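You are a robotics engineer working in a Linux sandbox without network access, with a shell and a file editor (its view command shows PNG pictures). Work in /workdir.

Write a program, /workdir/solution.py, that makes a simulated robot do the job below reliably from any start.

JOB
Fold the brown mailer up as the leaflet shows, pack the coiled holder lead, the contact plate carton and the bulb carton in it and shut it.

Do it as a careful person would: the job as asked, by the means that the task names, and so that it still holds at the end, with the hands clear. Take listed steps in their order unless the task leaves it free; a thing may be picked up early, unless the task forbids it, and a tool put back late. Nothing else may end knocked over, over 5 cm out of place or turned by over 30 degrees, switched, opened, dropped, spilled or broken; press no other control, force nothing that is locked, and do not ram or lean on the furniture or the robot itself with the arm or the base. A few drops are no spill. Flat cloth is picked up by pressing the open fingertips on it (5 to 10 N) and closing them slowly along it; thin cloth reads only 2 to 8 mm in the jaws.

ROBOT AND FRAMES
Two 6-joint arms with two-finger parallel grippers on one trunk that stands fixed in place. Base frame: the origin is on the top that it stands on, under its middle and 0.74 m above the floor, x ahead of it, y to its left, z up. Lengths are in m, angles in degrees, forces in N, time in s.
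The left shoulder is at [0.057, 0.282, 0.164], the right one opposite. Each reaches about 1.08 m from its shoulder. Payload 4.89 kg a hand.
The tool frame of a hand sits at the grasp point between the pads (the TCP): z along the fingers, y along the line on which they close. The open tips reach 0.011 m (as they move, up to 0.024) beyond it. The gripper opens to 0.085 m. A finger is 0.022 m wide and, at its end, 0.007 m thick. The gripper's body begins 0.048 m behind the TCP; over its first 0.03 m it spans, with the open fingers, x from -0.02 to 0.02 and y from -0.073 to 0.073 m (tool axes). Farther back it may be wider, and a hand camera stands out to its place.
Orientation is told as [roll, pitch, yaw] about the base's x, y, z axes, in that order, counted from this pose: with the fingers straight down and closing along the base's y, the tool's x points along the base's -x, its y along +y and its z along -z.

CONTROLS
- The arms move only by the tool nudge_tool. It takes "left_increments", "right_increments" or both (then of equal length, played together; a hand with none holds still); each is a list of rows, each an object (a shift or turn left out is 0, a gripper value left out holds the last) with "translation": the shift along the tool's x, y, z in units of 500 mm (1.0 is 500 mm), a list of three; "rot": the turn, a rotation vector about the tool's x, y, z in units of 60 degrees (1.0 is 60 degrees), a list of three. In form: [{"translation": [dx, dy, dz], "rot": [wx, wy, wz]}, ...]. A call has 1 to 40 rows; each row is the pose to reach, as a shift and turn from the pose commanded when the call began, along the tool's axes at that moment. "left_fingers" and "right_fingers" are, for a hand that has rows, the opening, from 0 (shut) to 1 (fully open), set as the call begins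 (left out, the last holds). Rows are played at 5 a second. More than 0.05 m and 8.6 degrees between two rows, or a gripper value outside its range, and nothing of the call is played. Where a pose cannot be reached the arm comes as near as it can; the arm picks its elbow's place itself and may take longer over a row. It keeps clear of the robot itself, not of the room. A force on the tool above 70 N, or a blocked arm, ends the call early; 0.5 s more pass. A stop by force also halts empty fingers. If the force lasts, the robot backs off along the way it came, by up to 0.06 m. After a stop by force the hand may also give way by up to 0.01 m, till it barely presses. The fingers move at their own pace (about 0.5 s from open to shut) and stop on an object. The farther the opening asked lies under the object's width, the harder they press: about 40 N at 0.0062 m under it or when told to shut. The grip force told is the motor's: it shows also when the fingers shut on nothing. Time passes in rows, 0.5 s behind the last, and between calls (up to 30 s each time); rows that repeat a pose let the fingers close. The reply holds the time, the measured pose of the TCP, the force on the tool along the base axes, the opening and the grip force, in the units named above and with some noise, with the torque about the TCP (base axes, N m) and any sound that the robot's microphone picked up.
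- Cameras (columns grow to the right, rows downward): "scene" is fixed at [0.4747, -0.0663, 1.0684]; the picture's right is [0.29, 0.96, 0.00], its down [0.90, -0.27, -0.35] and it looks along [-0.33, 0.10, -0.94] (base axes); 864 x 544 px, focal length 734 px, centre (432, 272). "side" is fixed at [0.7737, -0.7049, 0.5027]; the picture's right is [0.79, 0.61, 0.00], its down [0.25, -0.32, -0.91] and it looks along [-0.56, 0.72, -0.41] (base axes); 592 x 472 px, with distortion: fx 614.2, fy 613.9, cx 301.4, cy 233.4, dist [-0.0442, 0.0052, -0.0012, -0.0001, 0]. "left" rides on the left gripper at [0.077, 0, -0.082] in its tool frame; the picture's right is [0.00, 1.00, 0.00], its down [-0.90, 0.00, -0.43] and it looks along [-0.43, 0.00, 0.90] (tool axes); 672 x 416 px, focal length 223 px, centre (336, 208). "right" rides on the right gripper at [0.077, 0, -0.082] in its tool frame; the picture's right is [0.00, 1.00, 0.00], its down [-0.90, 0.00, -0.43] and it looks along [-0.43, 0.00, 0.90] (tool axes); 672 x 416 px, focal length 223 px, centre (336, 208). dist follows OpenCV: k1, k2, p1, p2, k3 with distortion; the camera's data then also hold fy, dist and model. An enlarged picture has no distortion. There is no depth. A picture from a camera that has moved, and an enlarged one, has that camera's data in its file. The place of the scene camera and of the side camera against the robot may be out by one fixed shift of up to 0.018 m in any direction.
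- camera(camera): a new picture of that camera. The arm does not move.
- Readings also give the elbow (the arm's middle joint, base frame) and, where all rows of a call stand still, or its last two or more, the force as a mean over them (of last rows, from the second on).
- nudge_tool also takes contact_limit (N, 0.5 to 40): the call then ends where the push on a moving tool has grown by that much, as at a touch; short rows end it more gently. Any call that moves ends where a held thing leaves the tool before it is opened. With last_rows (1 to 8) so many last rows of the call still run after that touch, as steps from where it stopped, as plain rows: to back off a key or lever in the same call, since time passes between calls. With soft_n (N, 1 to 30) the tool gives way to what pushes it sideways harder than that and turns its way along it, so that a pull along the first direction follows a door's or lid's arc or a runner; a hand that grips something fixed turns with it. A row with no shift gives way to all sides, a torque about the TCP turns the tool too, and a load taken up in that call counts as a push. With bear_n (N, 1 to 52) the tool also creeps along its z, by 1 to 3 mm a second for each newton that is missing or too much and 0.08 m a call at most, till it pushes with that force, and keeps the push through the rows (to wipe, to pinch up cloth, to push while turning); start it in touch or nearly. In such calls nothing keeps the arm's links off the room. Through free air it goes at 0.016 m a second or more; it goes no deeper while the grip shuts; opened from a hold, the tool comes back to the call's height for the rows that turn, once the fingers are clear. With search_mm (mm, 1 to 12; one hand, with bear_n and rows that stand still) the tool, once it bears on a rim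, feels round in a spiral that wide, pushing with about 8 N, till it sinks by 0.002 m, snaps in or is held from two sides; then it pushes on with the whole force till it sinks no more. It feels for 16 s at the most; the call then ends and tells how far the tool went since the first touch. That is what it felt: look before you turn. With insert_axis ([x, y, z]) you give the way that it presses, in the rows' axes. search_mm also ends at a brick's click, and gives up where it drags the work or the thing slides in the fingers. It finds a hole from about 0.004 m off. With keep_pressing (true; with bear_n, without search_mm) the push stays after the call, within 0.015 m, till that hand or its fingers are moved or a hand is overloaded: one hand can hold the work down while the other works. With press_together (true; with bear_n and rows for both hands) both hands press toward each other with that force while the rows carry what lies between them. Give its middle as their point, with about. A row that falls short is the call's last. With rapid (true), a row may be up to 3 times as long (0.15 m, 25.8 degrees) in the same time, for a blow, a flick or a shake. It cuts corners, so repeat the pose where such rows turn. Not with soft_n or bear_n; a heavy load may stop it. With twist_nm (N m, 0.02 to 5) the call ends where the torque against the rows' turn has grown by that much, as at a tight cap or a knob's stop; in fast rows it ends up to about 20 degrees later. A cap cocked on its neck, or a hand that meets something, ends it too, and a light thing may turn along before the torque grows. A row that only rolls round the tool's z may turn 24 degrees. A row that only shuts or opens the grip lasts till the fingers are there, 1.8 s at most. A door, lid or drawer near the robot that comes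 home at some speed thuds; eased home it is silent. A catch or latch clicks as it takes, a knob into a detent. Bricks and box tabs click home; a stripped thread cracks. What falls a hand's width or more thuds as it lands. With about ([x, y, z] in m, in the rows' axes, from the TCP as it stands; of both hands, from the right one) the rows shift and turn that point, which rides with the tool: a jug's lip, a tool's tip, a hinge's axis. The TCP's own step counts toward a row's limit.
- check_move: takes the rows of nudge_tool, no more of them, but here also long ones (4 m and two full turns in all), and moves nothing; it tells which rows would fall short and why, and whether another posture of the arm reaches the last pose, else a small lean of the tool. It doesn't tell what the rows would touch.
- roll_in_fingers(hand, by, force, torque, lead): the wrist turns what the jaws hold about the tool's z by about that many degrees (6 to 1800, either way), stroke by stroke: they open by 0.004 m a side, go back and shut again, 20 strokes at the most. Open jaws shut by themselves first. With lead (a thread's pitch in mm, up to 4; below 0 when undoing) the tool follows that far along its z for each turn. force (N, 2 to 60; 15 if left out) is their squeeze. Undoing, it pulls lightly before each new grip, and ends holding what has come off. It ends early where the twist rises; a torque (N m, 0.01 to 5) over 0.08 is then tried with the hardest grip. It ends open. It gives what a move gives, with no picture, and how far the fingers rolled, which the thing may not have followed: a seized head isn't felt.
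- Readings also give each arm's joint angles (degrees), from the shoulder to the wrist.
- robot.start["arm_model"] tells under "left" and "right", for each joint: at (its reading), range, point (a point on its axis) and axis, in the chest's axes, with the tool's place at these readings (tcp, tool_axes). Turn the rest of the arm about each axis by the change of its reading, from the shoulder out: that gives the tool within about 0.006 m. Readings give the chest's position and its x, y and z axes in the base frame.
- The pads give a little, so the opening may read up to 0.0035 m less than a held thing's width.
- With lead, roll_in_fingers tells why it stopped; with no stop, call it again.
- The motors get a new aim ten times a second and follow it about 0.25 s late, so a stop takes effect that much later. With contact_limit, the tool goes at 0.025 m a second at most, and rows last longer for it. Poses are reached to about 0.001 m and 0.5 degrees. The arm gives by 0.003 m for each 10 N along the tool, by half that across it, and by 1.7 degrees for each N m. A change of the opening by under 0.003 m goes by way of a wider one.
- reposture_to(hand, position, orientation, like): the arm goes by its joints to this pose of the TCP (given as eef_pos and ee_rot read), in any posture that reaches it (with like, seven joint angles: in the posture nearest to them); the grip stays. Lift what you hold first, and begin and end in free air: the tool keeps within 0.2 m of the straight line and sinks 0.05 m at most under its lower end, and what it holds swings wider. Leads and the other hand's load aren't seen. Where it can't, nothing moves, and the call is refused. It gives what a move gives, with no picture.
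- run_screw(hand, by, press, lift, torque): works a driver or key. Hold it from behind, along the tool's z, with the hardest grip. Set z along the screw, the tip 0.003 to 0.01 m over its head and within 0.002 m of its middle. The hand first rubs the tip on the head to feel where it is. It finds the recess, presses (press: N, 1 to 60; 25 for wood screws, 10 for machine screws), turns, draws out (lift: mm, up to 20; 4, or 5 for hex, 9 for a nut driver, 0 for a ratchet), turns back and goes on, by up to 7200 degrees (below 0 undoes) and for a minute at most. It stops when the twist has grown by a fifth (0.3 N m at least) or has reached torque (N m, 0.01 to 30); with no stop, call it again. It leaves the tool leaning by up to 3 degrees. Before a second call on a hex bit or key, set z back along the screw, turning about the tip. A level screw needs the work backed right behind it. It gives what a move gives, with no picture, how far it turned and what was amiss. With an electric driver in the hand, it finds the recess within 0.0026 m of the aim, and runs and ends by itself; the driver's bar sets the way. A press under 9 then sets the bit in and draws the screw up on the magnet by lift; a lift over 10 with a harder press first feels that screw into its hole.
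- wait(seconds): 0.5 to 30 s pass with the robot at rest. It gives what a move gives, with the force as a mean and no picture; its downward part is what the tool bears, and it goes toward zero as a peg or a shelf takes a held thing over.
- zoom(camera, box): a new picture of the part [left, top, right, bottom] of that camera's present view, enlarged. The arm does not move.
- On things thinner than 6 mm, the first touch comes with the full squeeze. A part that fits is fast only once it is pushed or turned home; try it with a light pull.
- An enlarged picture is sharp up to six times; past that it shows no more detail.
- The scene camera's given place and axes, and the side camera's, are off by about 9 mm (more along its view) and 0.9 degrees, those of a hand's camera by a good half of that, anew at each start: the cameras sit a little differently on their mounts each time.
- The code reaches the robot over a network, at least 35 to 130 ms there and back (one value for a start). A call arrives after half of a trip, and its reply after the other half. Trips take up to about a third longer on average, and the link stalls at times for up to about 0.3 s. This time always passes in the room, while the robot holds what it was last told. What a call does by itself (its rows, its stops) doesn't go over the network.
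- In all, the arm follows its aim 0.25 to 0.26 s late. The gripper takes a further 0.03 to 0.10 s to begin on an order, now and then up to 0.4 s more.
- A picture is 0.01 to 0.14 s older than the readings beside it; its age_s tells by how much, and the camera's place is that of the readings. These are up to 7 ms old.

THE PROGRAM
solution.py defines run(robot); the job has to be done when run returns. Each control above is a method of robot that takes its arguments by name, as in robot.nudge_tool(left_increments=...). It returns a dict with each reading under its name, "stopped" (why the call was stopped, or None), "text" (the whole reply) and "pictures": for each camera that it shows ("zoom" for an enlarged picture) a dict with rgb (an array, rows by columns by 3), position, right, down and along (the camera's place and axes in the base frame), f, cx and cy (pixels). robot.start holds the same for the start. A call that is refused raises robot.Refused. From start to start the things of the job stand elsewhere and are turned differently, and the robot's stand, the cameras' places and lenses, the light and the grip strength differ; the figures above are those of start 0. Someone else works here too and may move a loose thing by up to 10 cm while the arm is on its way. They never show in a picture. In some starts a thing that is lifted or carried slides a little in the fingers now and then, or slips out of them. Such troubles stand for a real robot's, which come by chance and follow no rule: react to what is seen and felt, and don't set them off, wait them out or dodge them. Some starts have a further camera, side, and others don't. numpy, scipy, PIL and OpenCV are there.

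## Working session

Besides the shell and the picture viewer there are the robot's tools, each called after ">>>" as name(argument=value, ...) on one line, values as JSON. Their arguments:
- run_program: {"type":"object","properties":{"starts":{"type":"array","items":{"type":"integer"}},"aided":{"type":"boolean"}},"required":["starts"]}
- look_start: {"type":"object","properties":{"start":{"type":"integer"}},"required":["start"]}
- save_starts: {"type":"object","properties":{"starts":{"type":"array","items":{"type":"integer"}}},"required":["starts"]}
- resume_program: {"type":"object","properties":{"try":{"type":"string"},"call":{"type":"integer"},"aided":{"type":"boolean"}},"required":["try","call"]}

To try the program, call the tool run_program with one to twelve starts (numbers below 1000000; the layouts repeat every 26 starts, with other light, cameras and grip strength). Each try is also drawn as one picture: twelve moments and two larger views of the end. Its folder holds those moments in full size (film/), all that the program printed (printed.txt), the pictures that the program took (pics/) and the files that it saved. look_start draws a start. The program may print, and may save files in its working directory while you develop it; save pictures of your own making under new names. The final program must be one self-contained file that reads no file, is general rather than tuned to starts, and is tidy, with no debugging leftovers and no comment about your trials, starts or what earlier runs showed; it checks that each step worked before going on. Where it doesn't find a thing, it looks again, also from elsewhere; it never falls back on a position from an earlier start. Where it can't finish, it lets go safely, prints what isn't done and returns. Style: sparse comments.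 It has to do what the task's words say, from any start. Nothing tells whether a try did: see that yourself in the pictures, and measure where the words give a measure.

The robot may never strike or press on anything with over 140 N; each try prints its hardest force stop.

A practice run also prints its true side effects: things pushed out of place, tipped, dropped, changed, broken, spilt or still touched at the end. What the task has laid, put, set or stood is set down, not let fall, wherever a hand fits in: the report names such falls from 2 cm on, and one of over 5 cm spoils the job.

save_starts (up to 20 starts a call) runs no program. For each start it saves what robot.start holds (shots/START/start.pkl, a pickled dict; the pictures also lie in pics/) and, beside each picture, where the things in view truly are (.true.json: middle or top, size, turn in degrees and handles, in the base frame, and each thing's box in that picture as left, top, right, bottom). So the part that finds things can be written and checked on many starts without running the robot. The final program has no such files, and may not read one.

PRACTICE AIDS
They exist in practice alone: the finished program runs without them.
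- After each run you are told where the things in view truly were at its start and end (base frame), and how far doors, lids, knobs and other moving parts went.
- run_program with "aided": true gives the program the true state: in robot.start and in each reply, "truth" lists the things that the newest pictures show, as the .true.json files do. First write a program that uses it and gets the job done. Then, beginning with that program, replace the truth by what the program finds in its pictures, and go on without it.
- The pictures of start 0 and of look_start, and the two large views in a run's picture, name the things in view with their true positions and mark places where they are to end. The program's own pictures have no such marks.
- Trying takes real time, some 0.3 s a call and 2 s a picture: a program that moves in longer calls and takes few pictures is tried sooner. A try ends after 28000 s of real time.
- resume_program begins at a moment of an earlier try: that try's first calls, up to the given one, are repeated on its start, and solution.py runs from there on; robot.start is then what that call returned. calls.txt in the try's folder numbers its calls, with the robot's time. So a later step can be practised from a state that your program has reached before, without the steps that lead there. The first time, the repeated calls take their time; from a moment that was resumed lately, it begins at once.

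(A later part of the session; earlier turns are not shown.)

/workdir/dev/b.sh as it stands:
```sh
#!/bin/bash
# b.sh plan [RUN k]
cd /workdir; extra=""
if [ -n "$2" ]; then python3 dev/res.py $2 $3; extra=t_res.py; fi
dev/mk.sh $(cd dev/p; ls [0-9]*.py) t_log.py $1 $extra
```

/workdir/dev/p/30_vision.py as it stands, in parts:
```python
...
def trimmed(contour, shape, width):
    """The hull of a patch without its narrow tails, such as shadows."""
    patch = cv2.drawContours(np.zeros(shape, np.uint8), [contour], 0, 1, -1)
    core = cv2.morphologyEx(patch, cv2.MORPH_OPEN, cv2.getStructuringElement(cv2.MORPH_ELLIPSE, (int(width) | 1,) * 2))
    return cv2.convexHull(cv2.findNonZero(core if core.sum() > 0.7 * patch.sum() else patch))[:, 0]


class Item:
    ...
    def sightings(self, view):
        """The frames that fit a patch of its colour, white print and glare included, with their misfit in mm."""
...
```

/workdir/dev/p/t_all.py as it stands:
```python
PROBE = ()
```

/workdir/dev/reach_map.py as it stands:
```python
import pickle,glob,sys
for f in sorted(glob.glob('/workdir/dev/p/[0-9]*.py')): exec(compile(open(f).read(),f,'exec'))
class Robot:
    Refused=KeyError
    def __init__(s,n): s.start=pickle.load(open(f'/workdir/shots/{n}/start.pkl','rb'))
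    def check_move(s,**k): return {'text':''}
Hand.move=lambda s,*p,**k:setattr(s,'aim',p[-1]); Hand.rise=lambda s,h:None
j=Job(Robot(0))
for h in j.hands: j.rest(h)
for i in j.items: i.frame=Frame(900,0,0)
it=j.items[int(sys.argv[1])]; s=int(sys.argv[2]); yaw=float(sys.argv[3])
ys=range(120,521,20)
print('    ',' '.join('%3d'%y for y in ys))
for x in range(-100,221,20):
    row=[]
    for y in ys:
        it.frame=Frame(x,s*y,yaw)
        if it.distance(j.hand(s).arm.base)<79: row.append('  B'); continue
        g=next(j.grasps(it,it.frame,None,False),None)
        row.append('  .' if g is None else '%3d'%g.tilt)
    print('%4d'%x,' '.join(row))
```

```bash
cd /workdir
dev/b.sh t_all.py; cat dev/p/40_fold.py; python3 -c "print([26*1200+26*37*i+k for i,k in enumerate(range(15,26))])"
```

```text
built


def on_wall(end, angle, r, y, inward=0):
    """A point r from the crease of the front (end 1) or back (end -1) wall, with the wall at this angle."""
    out = WALL_X + r * cos(angle) - inward * sin(angle)
    return vec(end * out, y, CARD / 2 + r * sin(angle) + inward * cos(angle))


class Folder(Scene):
    """The folding of the tray. Card springs back, so each crease is bent well past its place and held there."""

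    def pinch(self, hand):
        if not 1.5 < hand.grip(0) < 6:
            raise Trouble('the card is not between the fingers')

    def check_hold(self, hand):
        if hand.opening() < 1.5:
            raise Trouble('the mailer slipped out of the fingers')

    def slide(self, hand, *goals):
        """Draws the mailer over the table by the wall that a hand holds."""
        start, held = self.box, hand.aim
        way = [f for a, b in zip((start,) + goals, goals) for f in a.toward(b)]
        hand.move(*[start.carry(held, f) for f in way])
        self.box = goals[-1]
        self.check_hold(hand)

    def station(self, yaw):
        """Where the mailer is worked on: turned so that the flaps of one side overhang the table's edge."""
        return Frame(self.rig.edge - 80, float(np.interp(yaw, [-62, 0, 62, 95], [-15, 0, 10, 0])), yaw)

    def stationed(self, yaw):
        return abs(self.box.yaw - yaw) < 5 and norm(self.box.c - self.station(yaw).c) < 6

    def way_to_station(self):
        first = self.station(95)
        return Frame(*first.c[:2], self.box.yaw), first

    def prise_front(self, hand, y):
        """Lifts the flat front wall by the friction of a fingertip pressed against its edge."""
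        def at(angle, overlap):
            return self.pose(on_wall(1, angle, 54.7 - overlap, y, -CARD / 2) + 6.5 * EX + 1.2 * DOWN, DOWN, EY)

        def push(angle):
            return hand.force() @ self.box.R @ upward(angle)

        overlap, wanted = -5.0, 17
        hand.move(shifted(at(0, -9), 6 * UP))
        hand.move(*[shifted(at(0, -9), up * UP) for up in (4, 3, 2.3, 1.7, 1.1, 0.5, 0)], *[at(0, overlap)] * 3)
        while push(0) < 0.85 * wanted:
            overlap += min(3, (wanted - push(0)) / 2.5)
            if overlap > 15:
                raise Trouble('the edge of the front wall is not felt')
            hand.move(*[at(0, overlap)] * 3)
        stages = (0, 4, 10, 18, 28, 40, 57)
        for a, b in zip(stages, stages[1:]):
            hand.move(at((a + b) / 2, overlap), *[at(b, overlap)] * 3)
            if b < 20 and push(b) < 2:
                raise Trouble('the front wall slipped off the finger')
            overlap += np.clip((wanted - push(b)) / 3, -1, 1)
        hand.move(at(50, 0), at(38, -4), shifted(at(30, -14), 15 * UP))

    def pin(self, hand):
        """Presses the bottom down, leaning away from the front wall as far as the robot's body allows."""
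        def at(tilt, heading, up):
            return self.pose((-12, 15, CARD + 11 * sin(tilt) + up), lean(level(heading), tilt), level(heading), 46)

        self.track(self.hand(-hand.side))
        for stance in itertools.product((16, 8, 0), (205, 180, 230)):
            if hand.can(at(*stance, 55), at(*stance, -10)):
                self.approach(hand, functools.partial(at, *stance, 55), 46)
                hand.move(at(*stance, 5))
                hand.press(at(*stance, 0), 42)
                if not self.track(self.hand(-hand.side)):
                    raise Trouble('the mailer has moved')
                return
        raise Trouble('the bottom of the mailer is out of reach')

    def scoop_front(self, hand, y, bent):
        """One hand pins the bottom while the other lifts the front wall and slides a finger under it."""
        def at(angle, r, inward=0):
            return self.pose(on_wall(1, angle, r, y, inward), lean(EX, 35), EY, 28)

        self.pin(self.right)
        hand.glide(self.pose((125, y, 70), DOWN, EY), grip=0)
        if bent < 18:
            self.prise_front(hand, y)
        bent = max(bent, 27)
        hand.move(backed(at(bent, 55), 20), grip=28)
        hand.move(backed(at(bent, 55), -10), at(max(bent, 42), 45, 6), at(55, 44, 12), at(55, 24, 12))
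        hand.move(at(55, 24, 6), at(55, 24), grip=0)
        self.pinch(hand)
        self.right.rise(85)
        self.right.glide(tool(vec(250, -270, 130), DOWN, -EX))

    def raise_front(self):
        """Raises the front wall and draws the mailer to the table's edge by it."""
        hand, y, bent = self.left, 35, self.gauge('front')

        def at(angle):
            return self.pose(on_wall(1, angle, 24, y), lean(EX, 90 - angle), EY)

        if bent < 55:
            self.scoop_front(hand, y, bent)
        else:
            self.approach(hand, lambda: backed(at(bent), 70), 44)
            hand.move(at(bent))
            self.pinch(hand)
        hand.move(*[at(a) for a in steps(max(bent, 55), 90, 7)])
        self.slide(hand, *self.way_to_station())
        self.rest(self.right)
        hand.move(*[at(a) for a in steps(90, 144, 7)])
        self.rig.wait(30)
        self.check_hold(hand)
        hand.move(*[at(a) for a in steps(144, 88, 7)])
        hand.grip(30)
        self.rest(hand)
        self.confirm(self.right, {'front': 87})

    def raise_back(self):
        """Rolls the back wall up by its ear, which overhangs the table's edge."""
        hand, bent = self.right, self.gauge('back')

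        def at(angle, lift=0):
            radial = vec(-cos(angle), 0, sin(angle))
            return self.pose(on_wall(-1, angle, 33, -101) + lift * UP, EY - radial, radial)

        self.position(95)
        self.approach(hand, lambda: shifted(backed(at(bent), 60), 100 * UP), 30)
        if not self.stationed(95):
            raise Trouble('the mailer has moved')
        hand.move(backed(at(bent), 60))
        hand.move(at(bent), at(bent))
        self.pinch(hand)
        hand.move(*[at(a, min(2, a / 10)) for a in steps(bent, 149, 7)])
        self.rig.wait(30)
        self.check_hold(hand)
        hand.move(*[at(a, 1) for a in steps(149, 90, 8)], at(90))
        hand.grip(25)
        hand.move(backed(at(90), 60))
        self.rest(hand)
        self.confirm(hand, {'back': 83, 'lid': 0, ('wing', 1): -3, ('wing', -1): -3})

    def hold(self, hand, yaw):
        """A hand takes the front wall near its own end and turns the mailer; it keeps hold."""
        def at(z):
            return self.pose((52, hand.side * 45, z), DOWN, hand.side * EY)

        if self.holder is not hand:
            self.let_go()
            self.approach(hand, lambda: at(85), 44)
            hand.move(at(27))
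            hand.move(at(24), at(24), grip=0)
            self.pinch(hand)
            self.holder = hand
        if not self.stationed(yaw):
            self.slide(hand, self.station(yaw))
            self.track(self.hand(-hand.side))

    def present(self, side):
        """The far hand turns one side of the mailer to the near hand."""
        self.hold(self.hand(-side), -62 * side)

    def let_go(self):
        hand, self.holder = self.holder, None
        if hand:
            hand.grip(30)
            self.rest(hand)

    def position(self, yaw):
        """Leaves the mailer at its station, with no hand on it."""
        if self.holder or not self.stationed(yaw):
            self.hold(self.left, yaw)
            self.let_go()
            self.track(self.left)

    def steady(self, hand):
        """A hand presses on the top of its side wall."""
        def at(z):
            return self.pose((5, hand.side * 88, z), lean(hand.side * EY, 18), hand.side * EY, 60)

        self.approach(hand, lambda: at(100), 60)
        hand.move(at(64))
        hand.press(at(57), 18)

    def release(self, hand):
        hand.move(backed(hand.aim, 70))
        self.rest(hand)

    def against(self, point, normal, z, x):
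        """The pose whose foremost fingertip corner lies on a face."""
        a, b, c = axes(z, x).T @ normal
        return self.pose(point + max(11 * abs(a) + 6.5 * abs(b), 8 * abs(a) + 13 * abs(b) + 6 * c) * normal, z, x)

    def fold_ear(self, end, side):
        """A shut finger sweeps an ear inward till it lies against its wall."""
        hand, off = self.hand(side), self.box.R @ vec(0, side * 50, 20)
        crease = on_wall(end, 90 if end > 0 else 81, 16.5, side * 80, -CARD / 2)

        def at(angle):
            along, normal = vec(-end * sin(angle), side * cos(angle), 0), vec(end * cos(angle), side * sin(angle), 0)
            z = -unit(vec(-end * np.interp(angle, [60, 150], [0.15, 0.4]), 1.1 * side, 1))
            return self.against(crease + 34 * along + 1.5 * normal, normal, z, EX)

        hand.glide(shifted(at(-25), 1.5 * off), grip=0)
        hand.move(at(-25))
        hand.move(*[at(a) for a in range(-10, 171, 15)])
        self.rig.wait(10)
        hand.move(*[at(a) for a in range(155, 60, -15)], shifted(at(65), off))

    def straighten_back(self, side):
        z = -unit(vec(-0.27, 1.1 * side, 1))
        self.hand(side).move(*[self.against(vec(x, side * y, 36), -EX, z, EX)
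                               for x, y in ((0, 170), (-90, 170), (-90, 62), (-49, 62), (-49, 62), (-75, 62), (-75, 170))])

    def fold_ears(self, side):
        self.present(side)
        self.fold_ear(1, side)
        self.fold_ear(-1, side)
        self.straighten_back(side)
        self.rest(self.hand(side))
        self.confirm(self.hand(side), {('front ear', side): 100, ('back ear', side): 100})

    def close_side(self, side):
        """Raises a side flap between the open fingers; the outer finger rolls it over, the inner one tucks it down."""
        self.present(side)
        hand, wide, clicks = self.hand(side), 42, self.rig.clicks

        def at(out, up, tilt, offset, opening=wide):
            tip = vec(6, side * (out + offset * cos(tilt)), up - offset * sin(tilt))
            return self.pose(tip, lean(side * EY, tilt), EX, opening)

        def raised(a):
            return at(WALL_Y + 92 * cos(a) + 1.5 * sin(a), 1.5 + 92 * sin(a) - 1.5 * cos(a),
                      np.interp(a, [50, 90], [90, 60]), wide / 2 + 6.5)

        def rolled(a):
            return at(79.3 + 32 * cos(a) + 1.5 * sin(a), 58 + 32 * sin(a) - 1.5 * cos(a),
                      np.interp(a, [90, 120, 150, 180], [60, 45, 30, 20]), wide / 2 + np.interp(a, [140, 180], [6.5, 3]))

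        clear = shifted(raised(-14), self.box.R @ (side * 60 * EY))
        hand.glide(shifted(clear, 120 * UP), grip=wide)
        hand.move(clear, raised(-14))
        hand.move(*[raised(a) for a in range(0, 91, 10)], *[rolled(a) for a in range(100, 181, 10)])
        hand.move(*[at(86.5, up, tilt, -wide / 2) for up, tilt in ((35, 10), (25, 5), (16, 3))])
        for opening in (30, 22, 15):
            hand.move(*[at(85.5, 16, 0, -opening / 2, opening)] * 3, grip=opening)
        self.seat_tab(side, clicks)

    def seat_tab(self, side, clicks):
        """Wide open, a finger's pad holds the inner wall over its slot while the finger's link presses the tab in."""
        hand, outward = self.hand(side), self.box.R @ (side * EY)

        def at(pad, up=17, opening=85):
            return self.pose((6, side * (pad + opening / 2), up), DOWN, EX, opening)

        for opening in (38, 62, 85):
            hand.move(*[at(72, 16, opening)] * 2, grip=opening)
        for push in (9, 12, 15):
            pad = 73
            while (missing := push + hand.force() @ outward) > 1:
                pad += min(4, missing / 1.6)
                if pad > 92:
                    raise Trouble('the inner wall is not felt')
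                hand.move(*[at(pad)] * 3)
            hand.press(at(pad, 13), 35)
            hand.move(at(pad - 2, 15), at(69))
            if self.rig.clicks > clicks:
                hand.press(at(72, 10), 35)
                hand.move(at(70), at(66), at(66, 80))
                self.angles.update({(name, side): 90 for name in ('outer', 'top', 'inner', 'front ear', 'back ear')})
                self.rest(hand)
                return
        raise Trouble('the tab of a side wall did not click into its slot')

    def fold_wing(self, side):
        """Rolls a wing of the upright lid over with one finger, and squeezes it flat against the lid."""
        self.present(side)
        hand, wide = self.hand(side), 52

        def at(out, x, tilt=0, offset=wide / 2, opening=wide):
            tip = (x - offset * cos(tilt), side * (out - offset * sin(tilt)), 99)
            return self.pose(tip, vec(sin(tilt), -side * cos(tilt), 0), UP, opening)

        def rolled(a):
            crease, r = np.interp(a, [-25, 0, 80, 135], [-70, -49, -47, -60]), np.interp(a, [0, 90], [37, 35])
            return at(72.3 + r * cos(a) + 1.5 * sin(a), crease + r * sin(a) - 1.5 * cos(a),
                      np.interp(a, [0, 90, 130], [35, 10, 0]), wide / 2 + np.interp(a, [50, 110], [6.5, 0]))

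        self.approach(hand, lambda: at(170, -87, 12, wide / 2 + 6.5), wide)
        hand.move(at(125, -90, 25, wide / 2 + 6.5), rolled(-20))
        hand.move(*[rolled(a) for a in range(0, 136, 9)], at(22, -36))
        for opening in (32, 25, 18, 12.5):
            hand.move(*[at(22, -66, 0, -opening / 2, opening)] * 3, grip=opening)
        hand.move(*[at(22, -68, 0, -14, 28)] * 2, grip=28)
        hand.move(at(150, -68, 0, -14, 28))
        self.rest(hand)
        self.confirm(hand, {('wing', side): 93})
[31215, 32178, 33141, 34104, 35067, 36030, 36993, 37956, 38919, 39882, 40845]
```

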